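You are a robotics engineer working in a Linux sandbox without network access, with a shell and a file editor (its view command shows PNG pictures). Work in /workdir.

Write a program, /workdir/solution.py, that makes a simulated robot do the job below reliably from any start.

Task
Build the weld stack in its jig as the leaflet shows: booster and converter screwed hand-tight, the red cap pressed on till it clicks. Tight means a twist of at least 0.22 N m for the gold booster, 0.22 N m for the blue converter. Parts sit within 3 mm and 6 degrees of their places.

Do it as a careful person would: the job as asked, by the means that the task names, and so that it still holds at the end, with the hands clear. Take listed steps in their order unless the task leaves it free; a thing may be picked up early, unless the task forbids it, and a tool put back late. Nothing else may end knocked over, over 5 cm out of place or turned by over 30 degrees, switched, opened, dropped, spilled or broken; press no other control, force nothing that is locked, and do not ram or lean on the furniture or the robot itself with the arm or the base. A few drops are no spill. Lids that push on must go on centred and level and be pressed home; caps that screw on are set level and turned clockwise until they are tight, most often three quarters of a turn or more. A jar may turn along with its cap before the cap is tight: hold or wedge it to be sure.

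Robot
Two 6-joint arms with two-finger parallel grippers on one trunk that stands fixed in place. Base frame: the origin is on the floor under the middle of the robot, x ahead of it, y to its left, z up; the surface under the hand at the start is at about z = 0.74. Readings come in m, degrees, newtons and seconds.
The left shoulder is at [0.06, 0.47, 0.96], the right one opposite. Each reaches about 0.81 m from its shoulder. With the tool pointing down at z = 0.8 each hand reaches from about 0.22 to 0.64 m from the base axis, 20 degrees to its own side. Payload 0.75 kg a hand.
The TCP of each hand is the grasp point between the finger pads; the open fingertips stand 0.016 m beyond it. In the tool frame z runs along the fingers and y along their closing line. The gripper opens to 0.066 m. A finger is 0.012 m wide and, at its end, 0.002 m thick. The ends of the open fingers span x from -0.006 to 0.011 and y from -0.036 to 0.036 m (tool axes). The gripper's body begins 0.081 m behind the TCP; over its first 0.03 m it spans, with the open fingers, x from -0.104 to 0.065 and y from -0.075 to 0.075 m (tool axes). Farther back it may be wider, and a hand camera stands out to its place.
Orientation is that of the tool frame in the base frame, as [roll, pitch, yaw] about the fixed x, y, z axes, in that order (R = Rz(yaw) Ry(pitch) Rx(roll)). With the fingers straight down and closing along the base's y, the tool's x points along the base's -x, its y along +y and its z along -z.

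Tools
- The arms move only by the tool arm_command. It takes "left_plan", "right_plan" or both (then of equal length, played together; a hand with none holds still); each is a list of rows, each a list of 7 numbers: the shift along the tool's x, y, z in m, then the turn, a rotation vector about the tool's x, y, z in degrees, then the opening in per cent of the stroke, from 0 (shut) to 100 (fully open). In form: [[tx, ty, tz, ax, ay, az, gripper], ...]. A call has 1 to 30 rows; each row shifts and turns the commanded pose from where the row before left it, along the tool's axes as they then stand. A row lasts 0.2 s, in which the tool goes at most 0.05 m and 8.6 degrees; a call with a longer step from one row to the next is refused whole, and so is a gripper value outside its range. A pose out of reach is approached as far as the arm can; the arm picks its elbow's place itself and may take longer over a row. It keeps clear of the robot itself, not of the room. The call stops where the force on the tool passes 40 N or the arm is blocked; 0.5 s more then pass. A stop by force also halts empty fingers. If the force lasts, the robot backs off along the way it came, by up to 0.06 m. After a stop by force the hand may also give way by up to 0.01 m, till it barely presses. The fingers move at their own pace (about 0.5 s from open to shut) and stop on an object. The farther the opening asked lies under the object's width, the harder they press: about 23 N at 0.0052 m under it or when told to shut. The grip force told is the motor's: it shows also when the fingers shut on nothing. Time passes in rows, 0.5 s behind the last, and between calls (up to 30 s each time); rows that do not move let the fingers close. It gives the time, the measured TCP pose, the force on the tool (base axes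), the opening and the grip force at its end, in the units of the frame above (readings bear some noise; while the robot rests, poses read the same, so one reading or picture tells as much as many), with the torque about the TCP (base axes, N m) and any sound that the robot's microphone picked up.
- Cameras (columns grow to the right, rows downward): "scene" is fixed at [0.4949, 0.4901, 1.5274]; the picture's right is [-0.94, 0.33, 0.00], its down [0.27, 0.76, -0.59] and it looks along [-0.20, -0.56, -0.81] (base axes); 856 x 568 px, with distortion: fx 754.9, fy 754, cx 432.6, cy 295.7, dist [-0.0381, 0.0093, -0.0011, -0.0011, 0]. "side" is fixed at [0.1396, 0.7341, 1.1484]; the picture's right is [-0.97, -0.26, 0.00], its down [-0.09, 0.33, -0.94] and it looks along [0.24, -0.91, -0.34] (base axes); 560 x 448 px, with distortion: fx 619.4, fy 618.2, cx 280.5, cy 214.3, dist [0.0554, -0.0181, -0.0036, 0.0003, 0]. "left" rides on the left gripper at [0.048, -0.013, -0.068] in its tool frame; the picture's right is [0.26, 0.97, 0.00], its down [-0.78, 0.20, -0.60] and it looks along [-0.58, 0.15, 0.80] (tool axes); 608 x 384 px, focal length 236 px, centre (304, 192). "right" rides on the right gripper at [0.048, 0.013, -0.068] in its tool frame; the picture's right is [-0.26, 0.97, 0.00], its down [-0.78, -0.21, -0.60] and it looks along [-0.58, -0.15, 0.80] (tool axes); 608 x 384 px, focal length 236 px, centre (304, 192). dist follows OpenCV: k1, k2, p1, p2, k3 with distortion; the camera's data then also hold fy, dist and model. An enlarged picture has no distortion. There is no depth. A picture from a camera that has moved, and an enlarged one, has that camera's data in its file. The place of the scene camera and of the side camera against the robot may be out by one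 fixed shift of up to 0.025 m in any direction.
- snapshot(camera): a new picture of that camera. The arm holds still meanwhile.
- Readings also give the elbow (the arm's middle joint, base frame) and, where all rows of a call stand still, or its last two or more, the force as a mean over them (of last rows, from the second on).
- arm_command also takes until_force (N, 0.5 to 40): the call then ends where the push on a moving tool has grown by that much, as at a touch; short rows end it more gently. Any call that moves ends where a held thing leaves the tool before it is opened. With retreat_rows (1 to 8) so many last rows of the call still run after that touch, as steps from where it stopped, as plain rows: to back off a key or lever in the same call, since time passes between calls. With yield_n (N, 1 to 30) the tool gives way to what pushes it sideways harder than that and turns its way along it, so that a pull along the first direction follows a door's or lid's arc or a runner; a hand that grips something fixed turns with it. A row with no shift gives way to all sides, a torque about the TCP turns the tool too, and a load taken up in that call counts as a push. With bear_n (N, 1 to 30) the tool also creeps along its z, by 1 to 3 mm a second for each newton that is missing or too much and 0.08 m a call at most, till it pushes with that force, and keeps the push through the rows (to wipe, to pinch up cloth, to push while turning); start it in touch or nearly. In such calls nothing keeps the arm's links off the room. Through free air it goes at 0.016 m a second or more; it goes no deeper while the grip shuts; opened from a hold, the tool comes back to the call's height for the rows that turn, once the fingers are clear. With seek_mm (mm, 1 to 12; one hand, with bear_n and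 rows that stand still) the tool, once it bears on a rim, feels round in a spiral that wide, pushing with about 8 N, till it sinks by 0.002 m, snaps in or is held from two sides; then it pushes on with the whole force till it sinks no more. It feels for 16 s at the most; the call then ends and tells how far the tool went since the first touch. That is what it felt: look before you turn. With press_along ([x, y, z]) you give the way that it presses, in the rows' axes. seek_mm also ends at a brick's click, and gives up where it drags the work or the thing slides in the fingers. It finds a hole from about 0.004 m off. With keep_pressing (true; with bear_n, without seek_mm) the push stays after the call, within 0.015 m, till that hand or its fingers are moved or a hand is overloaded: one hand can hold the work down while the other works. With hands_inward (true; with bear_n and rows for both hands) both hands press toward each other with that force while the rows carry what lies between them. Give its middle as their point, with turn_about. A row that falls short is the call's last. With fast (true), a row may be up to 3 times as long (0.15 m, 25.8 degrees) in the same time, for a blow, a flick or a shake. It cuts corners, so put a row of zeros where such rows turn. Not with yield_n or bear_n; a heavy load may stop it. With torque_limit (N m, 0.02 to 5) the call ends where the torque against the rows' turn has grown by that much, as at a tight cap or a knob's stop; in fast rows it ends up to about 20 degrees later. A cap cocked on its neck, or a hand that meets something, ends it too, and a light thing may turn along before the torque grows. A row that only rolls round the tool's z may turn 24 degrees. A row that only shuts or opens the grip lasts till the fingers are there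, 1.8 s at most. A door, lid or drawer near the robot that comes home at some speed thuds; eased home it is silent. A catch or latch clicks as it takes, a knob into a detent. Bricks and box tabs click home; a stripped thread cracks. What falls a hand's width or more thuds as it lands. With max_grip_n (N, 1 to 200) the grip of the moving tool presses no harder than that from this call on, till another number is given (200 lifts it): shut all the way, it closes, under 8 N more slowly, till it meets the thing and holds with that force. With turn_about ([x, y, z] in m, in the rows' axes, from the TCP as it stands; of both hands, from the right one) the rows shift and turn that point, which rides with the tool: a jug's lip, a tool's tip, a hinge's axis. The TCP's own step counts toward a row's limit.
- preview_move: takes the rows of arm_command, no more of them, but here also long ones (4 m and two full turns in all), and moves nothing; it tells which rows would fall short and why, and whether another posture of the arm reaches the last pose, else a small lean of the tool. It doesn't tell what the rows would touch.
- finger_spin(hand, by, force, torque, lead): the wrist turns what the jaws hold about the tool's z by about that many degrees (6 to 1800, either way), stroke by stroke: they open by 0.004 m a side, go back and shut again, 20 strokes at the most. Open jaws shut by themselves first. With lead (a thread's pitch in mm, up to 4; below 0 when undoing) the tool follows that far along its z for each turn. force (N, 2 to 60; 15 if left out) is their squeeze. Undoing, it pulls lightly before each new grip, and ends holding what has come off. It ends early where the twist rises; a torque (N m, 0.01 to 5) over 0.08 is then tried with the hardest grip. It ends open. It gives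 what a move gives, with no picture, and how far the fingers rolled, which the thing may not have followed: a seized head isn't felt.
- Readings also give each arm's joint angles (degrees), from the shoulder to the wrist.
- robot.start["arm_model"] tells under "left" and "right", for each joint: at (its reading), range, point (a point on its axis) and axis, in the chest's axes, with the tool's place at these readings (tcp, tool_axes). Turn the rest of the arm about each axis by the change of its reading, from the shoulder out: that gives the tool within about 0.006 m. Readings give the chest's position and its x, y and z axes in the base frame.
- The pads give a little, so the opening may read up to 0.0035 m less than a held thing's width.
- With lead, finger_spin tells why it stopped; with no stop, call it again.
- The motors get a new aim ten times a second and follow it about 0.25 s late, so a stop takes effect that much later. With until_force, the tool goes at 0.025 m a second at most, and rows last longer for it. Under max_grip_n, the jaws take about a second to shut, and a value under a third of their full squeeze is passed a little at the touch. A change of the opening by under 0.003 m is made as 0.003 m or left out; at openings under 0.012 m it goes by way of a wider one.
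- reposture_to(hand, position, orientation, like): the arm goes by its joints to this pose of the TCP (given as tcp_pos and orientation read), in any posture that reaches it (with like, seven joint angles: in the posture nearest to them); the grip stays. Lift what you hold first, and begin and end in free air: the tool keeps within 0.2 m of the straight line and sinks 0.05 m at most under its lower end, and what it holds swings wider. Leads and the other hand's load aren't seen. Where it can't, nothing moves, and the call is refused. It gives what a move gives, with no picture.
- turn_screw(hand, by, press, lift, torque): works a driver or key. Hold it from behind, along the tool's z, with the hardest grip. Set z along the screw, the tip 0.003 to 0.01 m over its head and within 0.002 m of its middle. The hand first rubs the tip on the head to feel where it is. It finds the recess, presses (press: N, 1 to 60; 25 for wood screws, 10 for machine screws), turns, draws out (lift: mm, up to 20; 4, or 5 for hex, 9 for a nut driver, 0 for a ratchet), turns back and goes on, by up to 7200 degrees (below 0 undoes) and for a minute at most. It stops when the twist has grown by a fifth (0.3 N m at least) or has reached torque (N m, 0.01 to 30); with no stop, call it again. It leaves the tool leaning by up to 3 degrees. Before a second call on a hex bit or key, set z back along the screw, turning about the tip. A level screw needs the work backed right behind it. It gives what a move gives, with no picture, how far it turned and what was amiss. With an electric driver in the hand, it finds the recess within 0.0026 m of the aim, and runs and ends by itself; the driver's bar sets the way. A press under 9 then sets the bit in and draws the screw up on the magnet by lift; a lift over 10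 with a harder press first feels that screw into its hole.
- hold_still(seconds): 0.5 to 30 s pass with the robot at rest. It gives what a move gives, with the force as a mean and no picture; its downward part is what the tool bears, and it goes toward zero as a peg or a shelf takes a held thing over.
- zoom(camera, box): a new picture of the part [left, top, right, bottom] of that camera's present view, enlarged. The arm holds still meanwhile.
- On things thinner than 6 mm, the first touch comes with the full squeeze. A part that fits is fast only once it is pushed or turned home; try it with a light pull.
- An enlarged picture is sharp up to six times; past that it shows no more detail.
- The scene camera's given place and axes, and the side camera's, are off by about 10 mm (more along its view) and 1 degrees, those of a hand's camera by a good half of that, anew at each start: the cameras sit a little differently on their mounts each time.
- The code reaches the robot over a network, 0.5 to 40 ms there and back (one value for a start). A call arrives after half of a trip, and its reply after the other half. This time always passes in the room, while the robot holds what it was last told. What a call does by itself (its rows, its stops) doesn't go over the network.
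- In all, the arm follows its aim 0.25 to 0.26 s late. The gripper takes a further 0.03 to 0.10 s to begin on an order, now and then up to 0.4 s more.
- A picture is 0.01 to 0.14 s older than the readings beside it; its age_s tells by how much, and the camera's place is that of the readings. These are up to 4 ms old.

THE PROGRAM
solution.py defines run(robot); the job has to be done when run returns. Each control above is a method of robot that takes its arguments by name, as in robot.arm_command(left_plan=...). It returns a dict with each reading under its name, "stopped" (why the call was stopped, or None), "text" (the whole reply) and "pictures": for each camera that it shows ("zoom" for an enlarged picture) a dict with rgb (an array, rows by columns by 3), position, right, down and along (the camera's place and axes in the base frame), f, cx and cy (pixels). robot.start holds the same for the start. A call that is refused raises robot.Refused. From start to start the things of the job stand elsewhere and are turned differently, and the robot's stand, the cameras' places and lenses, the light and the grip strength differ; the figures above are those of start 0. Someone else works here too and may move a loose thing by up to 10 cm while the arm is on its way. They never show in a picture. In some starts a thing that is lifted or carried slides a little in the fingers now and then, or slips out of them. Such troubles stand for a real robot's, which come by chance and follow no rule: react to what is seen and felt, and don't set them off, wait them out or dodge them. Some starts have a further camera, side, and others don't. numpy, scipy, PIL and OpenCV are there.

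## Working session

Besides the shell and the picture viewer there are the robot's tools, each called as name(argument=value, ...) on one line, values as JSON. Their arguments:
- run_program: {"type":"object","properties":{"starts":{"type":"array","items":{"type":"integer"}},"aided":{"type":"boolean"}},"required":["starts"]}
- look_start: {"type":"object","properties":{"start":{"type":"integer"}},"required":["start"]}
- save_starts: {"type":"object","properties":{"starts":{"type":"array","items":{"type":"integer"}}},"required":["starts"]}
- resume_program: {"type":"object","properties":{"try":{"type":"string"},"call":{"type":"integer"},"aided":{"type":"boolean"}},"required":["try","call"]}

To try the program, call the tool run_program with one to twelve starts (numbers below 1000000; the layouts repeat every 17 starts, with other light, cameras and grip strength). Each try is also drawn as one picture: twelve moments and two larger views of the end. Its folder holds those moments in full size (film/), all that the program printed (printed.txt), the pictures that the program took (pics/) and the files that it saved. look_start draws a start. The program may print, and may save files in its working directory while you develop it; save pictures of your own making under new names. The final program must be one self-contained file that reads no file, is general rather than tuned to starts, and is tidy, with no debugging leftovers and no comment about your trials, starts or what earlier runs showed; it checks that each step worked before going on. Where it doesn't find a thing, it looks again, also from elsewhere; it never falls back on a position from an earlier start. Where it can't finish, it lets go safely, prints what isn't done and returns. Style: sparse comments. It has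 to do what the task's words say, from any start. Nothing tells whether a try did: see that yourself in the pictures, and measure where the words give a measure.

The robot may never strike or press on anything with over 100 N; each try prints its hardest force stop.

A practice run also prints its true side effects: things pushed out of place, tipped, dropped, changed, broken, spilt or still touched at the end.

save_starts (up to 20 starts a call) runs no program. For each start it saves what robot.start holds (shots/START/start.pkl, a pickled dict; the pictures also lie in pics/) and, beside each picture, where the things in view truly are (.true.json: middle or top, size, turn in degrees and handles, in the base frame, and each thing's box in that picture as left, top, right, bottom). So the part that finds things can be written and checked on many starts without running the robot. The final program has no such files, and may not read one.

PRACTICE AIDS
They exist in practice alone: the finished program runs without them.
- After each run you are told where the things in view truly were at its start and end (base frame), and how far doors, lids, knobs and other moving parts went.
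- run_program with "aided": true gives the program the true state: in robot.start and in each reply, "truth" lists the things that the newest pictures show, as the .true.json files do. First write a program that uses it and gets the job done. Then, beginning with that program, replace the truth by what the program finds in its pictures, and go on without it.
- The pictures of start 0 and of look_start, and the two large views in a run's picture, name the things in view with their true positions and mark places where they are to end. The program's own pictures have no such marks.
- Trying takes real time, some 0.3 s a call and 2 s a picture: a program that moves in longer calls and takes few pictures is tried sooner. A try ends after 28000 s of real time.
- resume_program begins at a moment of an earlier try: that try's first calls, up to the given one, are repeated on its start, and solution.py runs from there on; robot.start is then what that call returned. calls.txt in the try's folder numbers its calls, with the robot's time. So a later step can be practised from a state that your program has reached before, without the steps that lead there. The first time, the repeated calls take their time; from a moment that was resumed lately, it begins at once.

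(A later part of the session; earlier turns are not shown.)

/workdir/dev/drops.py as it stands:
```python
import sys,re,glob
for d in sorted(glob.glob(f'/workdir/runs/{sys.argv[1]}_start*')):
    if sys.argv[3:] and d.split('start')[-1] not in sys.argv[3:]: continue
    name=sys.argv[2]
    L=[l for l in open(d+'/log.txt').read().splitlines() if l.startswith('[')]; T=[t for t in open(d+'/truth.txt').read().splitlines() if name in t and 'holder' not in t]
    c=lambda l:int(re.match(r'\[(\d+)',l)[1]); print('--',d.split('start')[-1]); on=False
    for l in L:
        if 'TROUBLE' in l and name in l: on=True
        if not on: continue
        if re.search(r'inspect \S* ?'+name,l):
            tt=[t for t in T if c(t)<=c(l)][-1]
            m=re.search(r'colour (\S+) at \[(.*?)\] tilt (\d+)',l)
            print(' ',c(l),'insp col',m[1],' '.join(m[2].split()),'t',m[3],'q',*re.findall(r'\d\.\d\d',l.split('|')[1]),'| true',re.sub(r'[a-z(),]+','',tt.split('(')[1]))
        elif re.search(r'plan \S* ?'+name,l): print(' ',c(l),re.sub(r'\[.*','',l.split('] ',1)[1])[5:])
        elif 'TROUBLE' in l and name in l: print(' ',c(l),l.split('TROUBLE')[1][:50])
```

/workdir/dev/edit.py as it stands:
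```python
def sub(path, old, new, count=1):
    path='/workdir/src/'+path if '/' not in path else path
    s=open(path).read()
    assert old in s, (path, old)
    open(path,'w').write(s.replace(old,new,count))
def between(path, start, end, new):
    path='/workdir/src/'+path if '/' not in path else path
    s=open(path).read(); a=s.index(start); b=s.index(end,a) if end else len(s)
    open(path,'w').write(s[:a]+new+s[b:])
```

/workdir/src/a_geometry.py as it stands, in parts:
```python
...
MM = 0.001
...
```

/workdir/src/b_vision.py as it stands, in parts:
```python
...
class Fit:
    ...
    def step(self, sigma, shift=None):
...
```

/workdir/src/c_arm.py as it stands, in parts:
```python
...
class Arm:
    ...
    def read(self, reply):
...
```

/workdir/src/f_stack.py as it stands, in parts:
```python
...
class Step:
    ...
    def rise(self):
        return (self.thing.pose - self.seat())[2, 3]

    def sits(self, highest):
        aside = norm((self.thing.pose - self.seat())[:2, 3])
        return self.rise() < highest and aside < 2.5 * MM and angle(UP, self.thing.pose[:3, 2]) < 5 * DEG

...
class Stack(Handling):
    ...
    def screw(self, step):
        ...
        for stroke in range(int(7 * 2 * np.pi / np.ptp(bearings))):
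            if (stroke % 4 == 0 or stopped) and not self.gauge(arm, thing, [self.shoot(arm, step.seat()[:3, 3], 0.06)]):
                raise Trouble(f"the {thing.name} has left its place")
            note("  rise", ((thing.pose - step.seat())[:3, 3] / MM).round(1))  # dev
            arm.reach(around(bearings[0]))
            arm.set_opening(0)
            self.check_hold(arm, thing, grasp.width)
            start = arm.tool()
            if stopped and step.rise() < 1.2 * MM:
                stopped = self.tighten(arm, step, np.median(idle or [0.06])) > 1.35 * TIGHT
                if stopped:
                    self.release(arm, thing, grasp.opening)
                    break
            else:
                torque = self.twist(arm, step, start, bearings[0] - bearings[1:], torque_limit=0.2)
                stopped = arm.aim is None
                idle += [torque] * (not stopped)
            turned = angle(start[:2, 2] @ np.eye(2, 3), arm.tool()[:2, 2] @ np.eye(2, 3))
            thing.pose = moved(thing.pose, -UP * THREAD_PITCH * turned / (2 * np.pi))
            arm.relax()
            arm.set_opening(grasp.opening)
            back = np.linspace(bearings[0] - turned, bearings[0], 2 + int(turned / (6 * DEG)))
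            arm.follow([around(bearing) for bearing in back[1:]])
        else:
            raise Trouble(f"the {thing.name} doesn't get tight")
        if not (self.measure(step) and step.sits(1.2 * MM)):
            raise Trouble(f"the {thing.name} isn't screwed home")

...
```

```bash
cd /workdir && grep -n -E "plan|aside|TROUBLE|screw|measured|twists" runs/051_start26/log.txt | sed -n '1,40p' | cut -d: -f2- | cut -c1-140; n=$(grep -n "screw" runs/051_start26/detail.txt | head -1 | cut -d: -f1); tail -n +$n runs/051_start26/detail.txt | grep -E "rise|stopped|twists" | head -34 | cut -c1-120
```

```text
[115 139s] aside converter 1.7 ('right', 58, array([ 0.522, -0.332,  0.74 ]))
[212 249s] plan horn cost 0.4 take 0.2 right 18 0 True [ 0.4634 -0.1653  0.7497] [0. 0. 1.]
[314 363s] measured [0.13 0.27 0.17] lean 0.7
[320 368s] plan first washer cost 2.0 take 1.8 right 25 0 True [ 0.4636 -0.165   0.8137] [0. 0. 1.]
[352 408s] TROUBLE INJECTED drop of first washer
[386 450s] plan first washer cost 3.4 take 2.2 right 18 0 True [ 0.4636 -0.165   0.8137] [0. 0. 1.]
[485 565s] measured [-0.03  0.61 -0.14] lean 0.8
[491 570s] plan booster cost 6.1 take 0.6 right 92 0 False [ 0.2563 -0.32    0.7685] [ 0.9789  0.     -0.2045]
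[577 669s] plan booster cost 2.9 take 0.1 right 68 0 False [ 0.342 -0.02   0.74 ] [0. 0. 1.]
[671 772s] plan booster cost 0.0 take 0.0 right 18 0 True [ 0.4636 -0.165   0.8156] [0. 0. 1.]
[759 871s] measured [ 0.03 -0.02  4.6 ] lean 0.3
[759 871s] screw right 18 [82. -8.]
[908 1114s] stopped stopped in row 3 (right hand): the torque grew by the amount asked; the commanded pose is now the measured one
[918 1123s] stopped stopped in row 3 (right hand): the torque grew by the amount asked; the commanded pose is now the measured one
[928 1131s] stopped stopped in row 3 (right hand): the torque grew by the amount asked; the commanded pose is now the measured one
[938 1140s] stopped stopped in row 3 (right hand): the torque grew by the amount asked; the commanded pose is now the measured one
[948 1148s] stopped stopped in row 3 (right hand): the torque grew by the amount asked; the commanded pose is now the measured one
[958 1157s] stopped stopped in row 3 (right hand): the torque grew by the amount asked; the commanded pose is now the measured one
[968 1165s] stopped stopped in row 3 (right hand): the torque grew by the amount asked; the commanded pose is now the measured one
[978 1174s] stopped stopped in row 3 (right hand): the torque grew by the amount asked; the commanded pose is now the measured one
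[988 1182s] stopped stopped in row 3 (right hand): the torque grew by the amount asked; the commanded pose is now the measured one
[998 1191s] stopped stopped in row 3 (right hand): the torque grew by the amount asked; the commanded pose is now the measured one
[1008 1199s] stopped stopped in row 3 (right hand): the torque grew by the amount asked; the commanded pose is now the measured one
[1018 1208s] stopped stopped in row 3 (right hand): the torque grew by the amount asked; the commanded pose is now the measured one
[1022 1211s] TROUBLE the booster doesn't get tight
[1029 1223s] screw right 18 [82. -8.]
[1053 1249s] stopped stopped in row 3 (right hand): the torque grew by the amount asked; the commanded pose is now the measured one
[1063 1258s] stopped stopped in row 3 (right hand): the torque grew by the amount asked; the commanded pose is now the measured one
[1073 1266s] stopped stopped in row 3 (right hand): the torque grew by the amount asked; the commanded pose is now the measured one
[1083 1275s] stopped stopped in row 3 (right hand): the torque grew by the amount asked; the commanded pose is now the measured one
[1093 1283s] stopped stopped in row 3 (right hand): the torque grew by the amount asked; the commanded pose is now the measured one
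[1103 1292s] stopped stopped in row 3 (right hand): the torque grew by the amount asked; the commanded pose is now the measured one
[1113 1300s] stopped stopped in row 3 (right hand): the torque grew by the amount asked; the commanded pose is now the measured one
[1123 1309s] stopped stopped in row 3 (right hand): the torque grew by the amount asked; the commanded pose is now the measured one
[1133 1318s] stopped stopped in row 3 (right hand): the torque grew by the amount asked; the commanded pose is now the measured one
[1143 1326s] stopped stopped in row 3 (right hand): the torque grew by the amount asked; the commanded pose is now the measured one
[1154 1335s] stopped stopped in row 3 (right hand): the torque grew by the amount asked; the commanded pose is now the measured one
[1164 1344s] stopped stopped in row 3 (right hand): the torque grew by the amount asked; the commanded pose is now the measured one
[1174 1352s] stopped stopped in row 3 (right hand): the torque grew by the amount asked; the commanded pose is now the measured one
[1184 1361s] stopped stopped in row 3 (right hand): the torque grew by the amount asked; the commanded pose is now the measured one
[782 898s]   rise [-0.1 -0.5  5.9]
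[789 910s]   rise [-0.1 -0.5  5.6]
[797 924s]   rise [-0.1 -0.5  5.3]
[804 937s]   rise [-0.1 -0.5  5. ]
[813 950s]   rise [-0.2 -0.6  5.1]
[820 964s]   rise [-0.2 -0.6  4.8]
[827 977s]   rise [-0.2 -0.6  4.5]
[835 991s]   rise [-0.2 -0.6  4.2]
[844 1005s]   rise [-0.2 -0.5  3.3]
[851 1018s]   rise [-0.2 -0.5  3. ]
[858 1030s]   rise [-0.2 -0.5  2.7]
[865 1044s]   rise [-0.2 -0.5  2.4]
[874 1058s]   rise [-0.1 -0.5  2.1]
[881 1071s]   rise [-0.1 -0.5  1.8]
[888 1084s]   rise [-0.1 -0.5  1.5]
[895 1097s]   rise [-0.1 -0.5  1.1]
[904 1110s]   rise [-0.2 -0.7  1.2]
[908 1114s] stopped stopped in row 3 (right hand): the torque grew by the amount asked; the commanded pose is now the me
[914 1119s]   rise [-0.1 -0.6  1.3]
[918 1123s] stopped stopped in row 3 (right hand): the torque grew by the amount asked; the commanded pose is now the me
[924 1127s]   rise [-0.2 -0.6  1.4]
[928 1131s] stopped stopped in row 3 (right hand): the torque grew by the amount asked; the commanded pose is now the me
[934 1136s]   rise [-0.1 -0.6  1.3]
[938 1140s] stopped stopped in row 3 (right hand): the torque grew by the amount asked; the commanded pose is now the me
[944 1144s]   rise [-0.2 -0.7  1.4]
[948 1148s] stopped stopped in row 3 (right hand): the torque grew by the amount asked; the commanded pose is now the me
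[954 1153s]   rise [-0.1 -0.6  1.3]
[958 1157s] stopped stopped in row 3 (right hand): the torque grew by the amount asked; the commanded pose is now the me
[964 1161s]   rise [-0.2 -0.7  1.4]
[968 1165s] stopped stopped in row 3 (right hand): the torque grew by the amount asked; the commanded pose is now the me
[974 1170s]   rise [-0.1 -0.7  1.3]
[978 1174s] stopped stopped in row 3 (right hand): the torque grew by the amount asked; the commanded pose is now the me
[984 1178s]   rise [-0.2 -0.7  1.6]
[988 1182s] stopped stopped in row 3 (right hand): the torque grew by the amount asked; the commanded pose is now the me
```

```bash
cd /workdir && python3 - <<'E'
exec(open('dev/edit.py').read())
sub('f_stack.py','if stopped and step.rise() < 1.2 * MM:','if stopped and step.rise() < step.loose / 2:')
sub('f_stack.py','step.sits(1.2 * MM)','step.sits(1.5 * MM)')
E
python3 dev/drops.py 051 washer 29 32 | head -34; python3 dev/drops.py 051 cap 25 27 28 30 31 | awk '{k=$2$3$4$5} k!=p{print} {p=k}' | cut -c1-110 | head -70
```

```text
-- 29
  258  INJECTED drop of first washer
  292 insp col 0.96 0.545 0.127 0.758 t 23 q 0.77 0.76 | true 0.545 0.132 0.758 -88.0 22
  292 first washer cost 4.1 take 1.9 left 25 0 True 
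  296  the first washer isn't where it was
  321 insp col 0.96 0.544 0.127 0.758 t 23 q 0.77 0.77 | true 0.545 0.132 0.758 -88.0 22
  321 first washer cost 4.0 take 1.8 left 25 0 True 
  325  the first washer isn't where it was
  350 insp col 0.96 0.545 0.127 0.758 t 23 q 0.77 0.77 | true 0.545 0.132 0.758 -88.0 22
  350 first washer cost 4.0 take 1.8 left 25 0 True 
  354  the first washer isn't where it was
  380 insp col 0.96 0.544 0.127 0.758 t 23 q 0.77 0.77 | true 0.545 0.132 0.758 -88.0 22
  380 first washer cost 4.0 take 1.8 left 25 0 True 
  384  the first washer isn't where it was
  409 insp col 0.96 0.544 0.127 0.758 t 23 q 0.77 0.78 | true 0.545 0.132 0.758 -88.0 22
  409 first washer cost 4.1 take 1.9 left 25 0 True 
  413  the first washer isn't where it was
  432 first washer cost 1.2 take 0.6 left 25 0 True 
  436  the first washer isn't where it was
  455 first washer cost 1.2 take 0.6 left 25 0 True 
  459  the first washer isn't where it was
-- 32
  277  INJECTED drop of first washer
  332  the first washer isn't to be seen
  379  the first washer isn't to be seen
  426  the first washer isn't to be seen
  473  the first washer isn't to be seen
  520  the first washer isn't to be seen
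  567  the first washer isn't to be seen
  614  the first washer isn't to be seen
-- 25
  1476  INJECTED drop of cap
  1501 insp col 0.96 0.304 -0.248 0.748 t 0 q 0.65 0.63 | true 0.303 -0.249 0.748 32.0 0
  1501 cap cost 1.3 take 1.3 right 18 0 True 
  1531  INJECTED drop of cap
  1556 insp col 0.96 0.358 -0.222 0.749 t 90 q 0.67 0.68 | true 0.356 -0.223 0.749 110.0 90
  1556 cap cost 8.0 take 2.0 right 104 0 False 
  1587  INJECTED drop of cap
  1606 insp col 0.96 0.393 -0.259 0.749 t 90 q 0.67 0.67 | true 0.391 -0.26 0.749 98.0 90
  1606 cap cost 4.6 take 3.0 right 68 0 True 
-- 27
  1785  INJECTED drop of cap
  1810 insp col 0.96 0.391 -0.047 0.749 t 90 q 0.70 0.68 | true 0.391 -0.045 0.749 -34.0 90
  1810 cap cost 7.0 take 5.3 left 58 0 True 
  1844  INJECTED drop of cap
  1889  the cap isn't to be seen
-- 28
  1569  INJECTED drop of cap
  1606 insp col 0.96 0.572 -0.148 0.749 t 90 q 0.61 0.61 | true 0.568 -0.143 0.749 141.0 90
  1606  no hand can get the cap to the stack from where i
  1623 insp col 0.96 0.572 -0.148 0.749 t 90 q 0.59 0.60 | true 0.568 -0.143 0.749 141.0 90
  1623  no hand can get the cap to the stack from where i
  1660 insp col 0.96 0.573 -0.148 0.749 t 90 q 0.61 0.61 | true 0.568 -0.143 0.749 141.0 90
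  1660  no hand can get the cap to the stack from where i
  1707 insp col 0.96 0.572 -0.148 0.749 t 90 q 0.61 0.61 | true 0.568 -0.143 0.749 141.0 90
  1707  no hand can get the cap to the stack from where i
-- 30
  1566  INJECTED drop of cap
  1593 insp col 0.96 0.594 -0.111 0.749 t 90 q 0.68 0.68 | true 0.596 -0.109 0.749 113.0 90
  1593  no hand can get the cap to the stack from where i
-- 31
  1491  INJECTED drop of cap
  1517 insp col 0.96 0.574 0.061 0.749 t 90 q 0.63 0.64 | true 0.571 0.056 0.749 -130.0 90
  1517  no hand can get the cap to the stack from where i
```

```bash
cd /workdir && ls && wc -l src/*.py && cat build.py && ls dev
```

```text
build.py
dev
pics
runs
shots
solution.py
solution_049.py
src
src_bak_038
src_bak_043
src_bak_048
src_bak_049
start0
  298 src/a_geometry.py
  221 src/b_vision.py
  284 src/c_arm.py
  467 src/d_cell.py
  310 src/e_handling.py
  237 src/f_stack.py
   18 src/n_run.py
  120 src/z_dev.py
 1955 total
import sys,glob,re
main=sys.argv[1] if len(sys.argv)>1 else None
src=''.join(open(f).read() for f in sorted(glob.glob('/workdir/src/[a-m]_*.py')))
if main=='final':
    src+=open('/workdir/src/n_run.py').read()
    src=''.join(l for l in src.splitlines(True) if not l.rstrip().endswith('# dev'))
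else:
    src+=open('/workdir/src/z_dev.py').read()+'\n\n'+open(f'/workdir/dev/{main}.py').read()
open('/workdir/solution.py','w').write(src); compile(src,'solution.py','exec'); print(len(src.splitlines()),'lines')
__pycache__
ana1.py
ana2.py
ana3.py
ana4.py
col1.py
collect.py
dirs.json
drop.py
drop_main.py
drops.py
edit.py
ev_fingers.py
ev_heat.py
ev_pick.py
ev_plan.py
exp1.py
exp2.py
exp3.py
exp4.py
exp5.py
exp6.py
exp7.py
exp8.py
full.py
inject.py
kin.py
layouts.py
lib.py
lyinghorn.py
models.py
mont.py
plot.py
shape.py
side.py
stat.py
stress.py
stress_main.py
sv.py
t1.py
t2.py
t3.py
t4.py
trb.py
truedir.py
vis.py
```

```bash
cd /workdir && cat src/a_*.py src/b_*.py
```

```text
"""Builds the weld stack in its jig: horn, washer, booster, ring, washer, converter, cap.

The arms are calibrated against the jig, which also fixes the frame used throughout.
Things are found by colour and measured by fitting their edges. One hand works while the
other one's camera watches from the side.
"""
import copy
import functools
import itertools

import cv2
import numpy as np
from scipy.linalg import block_diag
from scipy.optimize import least_squares
from scipy.spatial import ConvexHull
from scipy.spatial.transform import Rotation

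MM = 0.001
DEG = np.pi / 180
TABLE = 0.74
UP = np.array([0.0, 0.0, 1.0])
norm = np.linalg.norm


class Trouble(Exception):
    """A step went wrong and may be tried again."""


# ---------------------------------------------------------------- poses

def rot_y(a):
    c, s = np.cos(a), np.sin(a)
    return np.array([[c, 0, s], [0, 1, 0], [-s, 0, c]])


def rot_z(a):
    c, s = np.cos(a), np.sin(a)
    return np.array([[c, -s, 0], [s, c, 0], [0, 0, 1]])


def rot(vector):
    return cv2.Rodrigues(np.array(vector, float))[0]


def pose(R=np.eye(3), p=(0, 0, 0)):
    T = np.eye(4)
    T[:3, :3], T[:3, 3] = R, p
    return T


def inv(T):
    return pose(T[:3, :3].T, -T[:3, :3].T @ T[:3, 3])


def expm(x):
    return pose(rot(x[3:]), x[:3])


def logm(T):
    return np.concatenate([T[:3, 3], Rotation.from_matrix(T[:3, :3]).as_rotvec()])


def moved(T, shift):
    return pose(T[:3, :3], T[:3, 3] + shift)


def apply(T, points):
    return points @ T[:3, :3].T + T[:3, 3]


def unit(v):
    return v / (norm(v, axis=-1, keepdims=True) + 1e-12)


def heading(v):
    return np.arctan2(v[1], v[0])


def angle(a, b):
    return np.arctan2(norm(np.cross(a, b)), a @ b)


def leaning(azimuth, tilt):
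    """Tool axes with the fingers tilted from straight down towards azimuth, camera beneath."""
    return rot_z(azimuth) @ rot_y(np.pi - tilt)


def spread(mm, degrees, R=np.eye(3)):
    """Covariance of a pose with axes R, from its deviations along and about the outer axes."""
    sd = np.concatenate([np.broadcast_to(mm, 3) * MM, np.broadcast_to(degrees, 3) * DEG])
    turn = block_diag(R, R)
    return turn.T @ np.diag(sd ** 2) @ turn


# ---------------------------------------------------------------- shapes

class Profile:
    """A solid given by a closed outline in mm that runs from the bottom outwards and up."""

    def __init__(self, outline, at=(0, 0), faint=()):
        self.outline = np.array(outline, float) * MM
        self.at = np.array([*at, 0]) * MM
        self.faint = faint
        self.sides = list(zip(self.outline, np.roll(self.outline, -1, 0)))
        half = np.broadcast_to(self.outline[:, :-1].max(0), 2)
        self.box = np.array([[*-half, self.outline[:, -1].min()], [*half, self.outline[:, -1].max()]])

    def blocks(self, start, way, length):
        start = start - self.at
        ends = (self.box[:, None] - start) / np.where(abs(way) < 1e-9, 1e-9, way)
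        near = np.maximum(ends.min(0).max(1), 1.2 * MM)
        far = np.minimum(ends.max(0).min(1), length)
        hit = far > near
        steps = near[hit, None] + (far - near)[hit, None] * np.linspace(0.02, 0.99, 28) ** 1.4
        points = start[hit, None] + way[hit, None] * steps[..., None]
        inside = np.zeros(steps.shape, bool)
        z = points[..., 2]
        for a, b in self.sides:
            if a[-1] != b[-1]:
                section = a + ((z - a[-1]) / (b[-1] - a[-1]))[..., None] * (b - a)
                inside ^= ((a[-1] > z) != (b[-1] > z)) & self.within(points, section)
        hit[hit] = inside.any(1)
        return hit


class Lathe(Profile):
    """Outline of (radius, z)."""

    @staticmethod
    def within(points, section):
        return np.hypot(points[..., 0], points[..., 1]) < section[..., 0]

    def edges(self, eye):
        eye = eye - self.at
        turn = np.arange(48) * 2 * np.pi / 48
        ring = np.stack([np.cos(turn), np.sin(turn), 0 * turn], 1)
        along = np.linspace(0.08, 0.92, 12)[:, None]
        normals = [unit(np.array([b[1] - a[1], a[0] - b[0]])) for a, b in self.sides]
        for i, ((r, z), (r2, z2)) in enumerate(self.sides):
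            if r > 0 and i not in self.faint:
                points = ring * r + UP * z
                facing = [((ring * n[0] + UP * n[1]) * (eye - points)).sum(1) > 0
                          for n in (normals[i - 1], normals[i])]
                shown = facing[0] | facing[1]
                yield points[shown] + self.at, ring[shown] @ rot_z(np.pi / 2).T
            if r == r2 and z2 - z > 3 * MM and r < norm(eye[:2]):
                for side in (1, -1):
                    out = rot_z(heading(eye) + side * np.arccos(r / norm(eye[:2])))[:, 0]
                    yield out * r + UP * (z + along * (z2 - z)) + self.at, np.tile(UP, (12, 1))


class Block(Profile):
    """Outline of (half length, half width, z)."""

    @staticmethod
    def within(points, section):
        return (abs(points[..., :2]) < section[..., :2]).all(-1)

    def edges(self, eye):
        axes = np.eye(3)

        def shown(point, *faces):
            for i, k, side in faces:
                a, b = self.sides[i]
                if (eye - point) @ (axes[k] * side * (b[2] - a[2]) + UP * (a[k] - b[k])) > 0:
                    return True
            return False

        across, along = np.linspace(-0.88, 0.88, 16)[:, None], np.linspace(0.15, 0.85, 6)[:, None]
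        for i, (a, b) in enumerate(self.sides):
            if a[0] == 0:
                continue
            for k, side in itertools.product((0, 1), (1, -1)):
                middle = axes[k] * side * a[k] + UP * a[2]
                if i not in self.faint and shown(middle, (i - 1, k, side), (i, k, side)):
                    yield middle + across * axes[1 - k] * a[1 - k], np.tile(axes[1 - k], (16, 1))
            for corner in itertools.product((1, -1), (1, -1), (1,)):
                if abs(b[2] - a[2]) > 4 * MM and shown(a * corner, (i, 0, corner[0]), (i, 1, corner[1])):
                    yield (a + along * (b - a)) * corner, np.tile(unit((b - a) * corner), (6, 1))


class Wire:
    """Straight edges between pairs of points in mm."""

    def __init__(self, pairs):
        self.pairs = np.array(pairs, float) * MM

    def edges(self, eye):
        for a, b in self.pairs:
            yield a + np.linspace(0.06, 0.94, 24)[:, None] * (b - a), np.tile(unit(b - a), (24, 1))

    def blocks(self, start, way, length):
        return np.zeros(len(start), bool)


class Hull:
    """A convex piece of the hand, from sections (z, x from, x to, y from, y to) in mm."""

    def __init__(self, *sections):
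        rings = np.array([[(x0, y0, z), (x1, y0, z), (x1, y1, z), (x0, y1, z)]
                          for z, x0, x1, y0, y1 in sections], float) * MM
        self.planes = ConvexHull(rings.reshape(-1, 3)).equations
        pairs = [(ring[k - 1], ring[k]) for ring in rings[[0, -1]] for k in range(4)]
        pairs += [pair for a, b in zip(rings, rings[1:]) for pair in zip(a, b)]
        points = [np.linspace(a, b, 2 + int(norm(b - a) / (8 * MM - 0.15 * a[2]))) for a, b in pairs]
        self.points = np.unique(np.vstack(points).round(5), axis=0)

    def blocks(self, start, way, length):
        depth = start @ self.planes[:, :3].T + self.planes[:, 3] - 0.7 * MM
        rate = way @ self.planes[:, :3].T
        cross = -depth / np.where(abs(rate) < 1e-9, 1e-9, rate)
        near = np.where(rate < 0, cross, 0).max(1)
        far = np.where(rate >= 0, cross, np.inf).min(1)
        return np.maximum(near, 0) < np.minimum(far, length)


# ---------------------------------------------------------------- the things

class Thing:
    """Its pose is in the jig-fixed base frame or, while a hand holds it, in that tool's frame."""

    def __init__(self, name, solids, bounds=(), colour=None, rests=(pose(),), turn=0):
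        self.name, self.solids, self.colour, self.rests, self.turn = name, solids, colour, rests, turn
        self.bounds = np.array(bounds, float) * MM
        self.height = max((b[-1] for b in self.bounds), default=0)
        self.radius = max((np.hypot(b[0], b[1]) + b[2] for b in self.bounds), default=0)
        self.size = np.hypot(self.radius, self.height / 2)
        self.pose = self.hand = self.taken_at = None
        self.pegged = False

    def at(self, T):
        other = copy.copy(self)
        other.pose = T
        return other

    def middle(self, T=None):
        return apply(self.pose if T is None else T, UP * self.height / 2)

    def upright(self):
        return self.pose[2, 2] > 0.99

    def alike(self, T):
        """The poses in which it looks as it does at T."""
        return [T @ pose(rot_z(turn * DEG)) for turn in range(0, 360, self.turn or 10)]

    def skin(self):
        """Points on its bounds (half length, half width, rounding, z from, z to), in its own frame."""
        turn = np.arange(12) * np.pi / 6 + 0.01
        ring = np.stack([np.cos(turn), np.sin(turn)], 1)
        return np.array([(*xy, z) for hx, hy, r, *zs in self.bounds for z in zs
                         for xy in np.sign(ring) * (hx, hy) + ring * r])

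    def distance(self, points):
        local = apply(inv(self.pose), points)[:, None]
        half, rounding, low, high = self.bounds[:, :2], *self.bounds[:, 2:].T
        off = abs(local[..., :2]) - half
        flat = norm(np.maximum(off, 0), axis=2) + np.minimum(off.max(2), 0) - rounding
        tall = np.maximum(low - local[..., 2], local[..., 2] - high)
        outside = np.hypot(np.maximum(flat, 0), np.maximum(tall, 0))
        return (outside + np.minimum(np.maximum(flat, tall), 0)).min(1)


def lying(tilt, height, roll=0):
    return pose(rot_y(tilt * DEG) @ rot_z(roll * DEG), UP * height * MM)


def make_things():
    jig = Thing("jig", [
        Block([(0, 0, 0.7), (68, 45, 0.7), (68, 45, 8.7), (67, 44, 9.7), (0, 0, 9.7)], faint=(2, 3)),
        Block([(28.5, 13.5, 9.7), (44.05, 28.05, 9.7), (44.05, 28.05, 29.6), (28.5, 13.5, 29.6)]),
        *[Lathe([(0, 9.7), (4.75, 10.8), (4.25, 11.8), (0, 11.7)], at, faint=(2,))
          for at in itertools.product((58, -58), (33, -33))]],
        [(68, 45, 0, 0, 12), (44, 28, 0, 10, 30)], "blue", turn=180)
    horn = Thing("horn", [
        Block([(0, 0, 0), (27.85, 12.85, 0), (27.85, 12.85, 31), (28, 21, 38.8), (28, 21, 63),
               (27, 20, 64), (0, 0, 64)], faint=(2,)),
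        Lathe([(0, 64), (3.85, 64), (3.85, 75.8), (2.85, 76.8), (0, 76.8)])],
        [(28, 13, 0, 0, 35), (28, 21, 0, 35, 64), (0, 0, 4, 64, 77)], "grey",
        (pose(), lying(78.1, 12.6, 90), lying(90, 28)), turn=180)
    booster = Thing("booster", [
        Lathe([(0, 10), (3.9, 10), (3.9, 0), (14.8, 0), (14.8, 27), (22.7, 27), (22.7, 32.7), (16.7, 32.7),
               (16.7, 62.5), (15.3, 63.9), (3.8, 63.9), (3.8, 75.6), (2.6, 76.8), (0, 76.8)], faint=(1,))],
        [(0, 0, 15, 0, 27), (0, 0, 23, 27, 33), (0, 0, 17, 33, 64), (0, 0, 4, 64, 77)], "gold",
        (lying(101.8, 28.5), pose()))
    converter = Thing("converter", [
        Lathe([(0, 10), (3.9, 10), (3.9, 0), (14.9, 0), (14.9, 13.6), (18.9, 13.6), (20.75, 15.5),
               (20.75, 62.5), (19.25, 64), (4.75, 64), (4.75, 74.2), (0, 74.2)], faint=(1,))],
        [(0, 0, 15, 0, 14), (0, 0, 21, 14, 64), (0, 0, 5, 64, 74)], "blue", (lying(90, 20.7), pose()))
    ring = Thing("ring", [Lathe([(17.5, 0), (26.8, 0), (26.8, 13.7), (17.5, 13.7)])],
                 [(0, 0, 27, 0, 14)], "dark", (pose(), lying(90, 26.8)))
    cap = Thing("cap", [Lathe([(0, 10), (4.9, 10), (4.9, 0), (8.9, 0), (8.9, 15), (8, 15.9), (0, 15.9)], faint=(1,))],
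                [(0, 0, 9, 0, 16)], "red", (pose(), lying(90, 8.9), lying(180, 15.9)))
    washers = [Thing(f"{which} washer", [Lathe([(4.35, 0), (14.6, 0), (14.6, 1.8), (4.35, 1.8)])],
                     [(0, 0, 15, 0, 2)], "copper") for which in ("first", "second")]
    holder = Thing("holder", [Block([(0, 0, 0), (55, 28, 0), (55, 28, 5), (0, 0, 5)])],
                   [(55, 28, 0, 0, 5), (29, 0, 7, 5, 22)], "pink", turn=180)
    leaflet = Thing("leaflet", [], [(100, 215, 0, 0, 330)])
    return jig, horn, booster, converter, ring, cap, washers, holder, leaflet


# ---------------------------------------------------------------- pictures

MAT = np.array([84, 125, 111], np.float32)


class View:
    """A picture, the pose of its camera with that pose's covariance, and the hands as they stood."""

    def __init__(self, picture, camera, doubt, arms, owner=None):
        rgb = np.ascontiguousarray(picture["rgb"], np.uint8)
        self.f = picture["f"]
        self.centre = np.array([picture["cx"], picture["cy"]]) - 0.5
        if np.any(picture.get("dist")):
            lens, ideal = (np.array([[self.f, 0, self.centre[0]], [0, fy, self.centre[1]], [0, 0, 1]])
                           for fy in (picture.get("fy", self.f), self.f))
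            rgb = cv2.undistort(rgb, lens, np.array(picture["dist"], float), None, ideal)
        self.rgb = rgb  # dev
        self.image = cv2.GaussianBlur(rgb.astype(np.float32), (0, 0), 0.8)
        self.size = np.array(rgb.shape[1::-1])
        self.camera, self.doubt = camera, doubt
        self.tools = {arm.name: arm.tool() for arm in arms}
        self.hands = [(hull, inv(camera) @ arm.tool() @ T) for arm in arms for hull, T in arm.pieces()
                      if hull is FINGER or arm is not owner]
        self.masks, self.grain = None, None

    def pixel(self, local):
        return local[..., :2] / np.maximum(local[..., 2:], 1e-4) * self.f + self.centre

    def project(self, points):
        return self.pixel(apply(inv(self.camera), points))

    def scale(self, point):
        """Pixels per metre there."""
        return self.f / max(apply(inv(self.camera), point)[2], 0.01)

    def place(self, thing):
        return self.tools[thing.hand] @ thing.pose if thing.hand else thing.pose

    def shows(self, uv):
        return ((uv > 4) & (uv < self.size - 5)).all(-1)

    def lookup(self, image, uv):
        at = np.clip(np.round(uv).astype(int), 0, self.size - 1)
        return image[at[..., 1], at[..., 0]]

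    def mask(self, colour):
        """Pixels of that colour, with the light evened out by the green mat."""
        if self.masks is None:
            hue, sat, val = cv2.split(cv2.cvtColor(self.image / 255, cv2.COLOR_RGB2HSV))
            green = (hue > 120) & (hue < 185) & (sat > 0.2) & (val > 0.15)
            gain = MAT / np.median(self.image[green], 0) if green.mean() > 0.03 else 1
            hue, sat, val = cv2.split(cv2.cvtColor(self.image * gain / 255, cv2.COLOR_RGB2HSV))
            mat = (hue > 135) & (hue < 182) & (sat > 0.22) & (sat < 0.55)
            self.masks = dict(
                mat=mat,
                blue=(hue > 195) & (hue < 240) & (sat > 0.45),
                gold=(hue > 35) & (hue < 70) & (sat > 0.45),
                copper=(hue > 12) & (hue < 45) & (sat > 0.35),
                red=((hue < 14) | (hue > 348)) & (sat > 0.42) & (val > 0.25),
                pink=((hue < 8) | (hue > 295)) & (sat > 0.1) & (sat < 0.45) & (val > 0.3),
                grey=~mat & (sat < 0.3) & (hue > 100) & (hue < 300) & (val > 0.27) | (sat < 0.08) & (val > 0.4),
                dark=~mat & (sat < 0.3) & (val < 0.48),
                paper=(sat < 0.2) & (val > 0.58))
        return self.masks[colour]

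    def agreement(self, trace, span):
        """How well the traced edges meet edges of their direction, for each shift up to span."""
        if self.grain is None:
            soft = cv2.GaussianBlur(self.image, (0, 0), 2)
            gx, gy = (cv2.Sobel(soft, cv2.CV_32F, *d) / 8 for d in ((1, 0), (0, 1)))
            xx, xy, yy = (gx * gx).sum(2), (gx * gy).sum(2), (gy * gy).sum(2)
            self.grain = np.stack([xx - yy, 2 * xy]) / (xx + yy + 9)
        a, b = np.pad(self.grain, ((0, 0), (span, span), (span, span)))
        n = 2 * span + 1
        score = np.zeros((n, n), np.float32)
        for (u, v), (nx, ny) in zip(np.round(trace.uv).astype(int).tolist(), trace.normal.tolist()):
            score += a[v:v + n, u:u + n] * (nx * nx - ny * ny) + b[v:v + n, u:u + n] * (2 * nx * ny)
        return score / (len(trace.uv) + 10)


class Trace:
    """The visible edge points of a thing at T (in the camera's frame) and the picture's edges near them."""

    def __init__(self, view, thing, T, blockers, reach):
        self.view = view
        eye = inv(T)[:3, 3]
        edges = [edge for solid in thing.solids for edge in solid.edges(eye)]
        points, tangents = (np.vstack(column) for column in zip(*edges))
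        local = apply(T, points)
        keep = (local[:, 2] > 0.01) & view.shows(view.pixel(local))
        for solid, S in [(solid, T) for solid in thing.solids] + blockers:
            back = inv(S)
            start = apply(back, local[keep])
            keep[keep] = ~solid.blocks(start, unit(back[:3, 3] - start), norm(local[keep], axis=1))
        self.share = keep.mean()
        self.points, self.uv = points[keep], view.pixel(local[keep])
        tangent = unit(view.pixel(local[keep] + tangents[keep] @ T[:3, :3].T * 1e-4) - self.uv)
        self.normal = tangent[:, ::-1] * (1, -1)
        self.offsets = self.strength = np.zeros((len(self.uv), 1))
        if len(self.uv) and reach:
            self.find_edges(tangent, int(np.ceil(reach)) + 2)

    def find_edges(self, tangent, reach):
        steps = np.arange(-reach, reach + 1.0)
        line = self.uv[:, None] + self.normal[:, None] * steps[:, None]
        profile = np.mean([cv2.remap(self.view.image, (line + tangent[:, None] * k).astype(np.float32), None,
                                     cv2.INTER_LINEAR, borderMode=cv2.BORDER_REPLICATE)
                           for k in (-2.5, 0, 2.5)], 0)
        slope = norm(profile[:, 2:] - profile[:, :-2], axis=2) / 2
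        a, b, c = slope[:, :-2], slope[:, 1:-1], slope[:, 2:]
        peaks = np.where((b >= a) & (b > c), b, 0)
        offsets = steps[2:-2] + (a - c) / np.minimum(2 * (a - 2 * b + c), -1e-6)
        best = np.argsort(-peaks, 1)[:, :4]
        self.offsets = np.take_along_axis(offsets, best, 1)
        peaks = np.take_along_axis(peaks, best, 1)
        self.strength = peaks ** 2 / (peaks ** 2 + 16)

    def linearise(self, T):
        """How far the points have moved along their normals, and the slopes by camera and by thing."""
        local = apply(T, self.points)
        depth = np.maximum(local[:, 2:], 1e-3)
        slope = np.hstack([self.normal, -(self.normal * local[:, :2]).sum(1, keepdims=True) / depth])
        slope *= self.view.f / depth
        own = slope @ T[:3, :3]
        gone = ((self.view.pixel(local) - self.uv) * self.normal).sum(1)
        return gone, -np.hstack([slope, np.cross(local, slope)]), np.hstack([own, np.cross(self.points, own)])

    def pull(self, gone, sigma):
        off = self.offsets - gone[:, None]
        weight = self.strength * np.exp(-0.5 * np.minimum((off / sigma) ** 2, 80))
        total = weight.sum(1)
        return (weight * off).sum(1) / (total + 1e-12), total / (total + 0.15)


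class Fit:
    """Shifts cameras and things, within their covariances, till model edges lie on picture edges."""

    def __init__(self, views, doubts, others=()):
        self.views, self.things, self.others = views, list(doubts), others
        self.prior = np.linalg.inv(block_diag(*[view.doubt for view in views], *doubts.values()))
        self.moves = {item: np.eye(4) for item in views + self.things}
        self.traces, self.found, self.information = {}, {}, self.prior

    def camera(self, view):
        return view.camera @ self.moves[view]

    def pose(self, thing):
        return thing.pose @ self.moves[thing]

    def seen(self, view, thing):
        return inv(self.camera(view)) @ view.place(thing) @ self.moves.get(thing, np.eye(4))

    def trace(self, reach):
        for view, thing in itertools.product(self.views, self.things):
            blockers = [(solid, self.seen(view, other)) for other in [*self.things, *self.others]
                        if other is not thing for solid in other.solids]
            hands = view.hands if len(thing.bounds) else []
            self.traces[view, thing] = Trace(view, thing, self.seen(view, thing), blockers + hands, reach)

    def step(self, sigma, shift=None):
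        items = list(self.moves)
        H = self.prior.copy()
        b = -self.prior @ np.concatenate([logm(move) for move in self.moves.values()])
        for (view, thing), trace in self.traces.items():
            gone, *slopes = trace.linearise(self.seen(view, thing))
            pull, weight = trace.pull(gone, sigma) if shift is None else (trace.normal @ shift - gone, gone * 0 + 1)
            self.found[view, thing] = weight
            J = np.hstack(slopes)
            rows = np.concatenate([6 * items.index(item) + np.arange(6) for item in (view, thing)])
            H[np.ix_(rows, rows)] += J.T @ (J * weight[:, None]) / (2 * sigma) ** 2
            b[rows] += J.T @ (weight * pull) / (2 * sigma) ** 2
        for item, change in zip(items, np.linalg.solve(H, b).reshape(-1, 6)):
            self.moves[item] = self.moves[item] @ expm(change)
        self.information = H

    def solve(self, reach=8, finest=0.8):
        sigma = reach / 2
        while True:
            self.trace(max(2.5 * sigma, 3))
            for _ in range(5):
                self.step(sigma)
            if sigma <= finest:
                return self
            sigma = max(0.55 * sigma, finest)

    def quality(self, thing=None, view=None):
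        """The share of edge points that met an edge."""
        weights = np.concatenate([w for (v, t), w in self.found.items() if thing in (t, None) and view in (v, None)])
        return weights.sum() / (len(weights) + 8)

    def merit(self):
        """For comparing poses: edges met count for it; edges missed and shifts of the cameras count against it."""
        shifts = sum(logm(self.moves[view]) @ np.linalg.solve(view.doubt, logm(self.moves[view])) for view in self.views)
        return sum((1.5 * weights - 0.5).sum() for weights in self.found.values()) - 0.2 * shifts

    def covariance(self, item):
        k = 6 * list(self.moves).index(item)
        return np.linalg.inv(self.information)[k:k + 6, k:k + 6]


def locate(view, guesses, span, others=(), tries=3):
    """The best fit among guesses (thing, covariance), each tried up to span pixels away."""
    starts = []
    for thing, doubt in guesses:
        fit = Fit([view], {thing: doubt}, others)
        fit.trace(0)
        score = view.agreement(fit.traces[view, thing], int(span))
        for _ in range(1 + tries // len(guesses)):
            v, u = np.unravel_index(score.argmax(), score.shape)
            starts.append((score[v, u], fit, np.array([u, v]) - int(span)))
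            cv2.circle(score, (int(u), int(v)), 8, -9, -1)
    fits = []
    for _, fit, shift in sorted(starts, key=lambda start: -start[0])[:tries]:
        fit = copy.copy(fit)
        fit.moves, fit.traces, fit.found = dict(fit.moves), dict(fit.traces), {}
        for _ in range(3):
            fit.step(5, shift)
        fits.append(fit.solve(12))
    return max(fits, key=Fit.quality)
```

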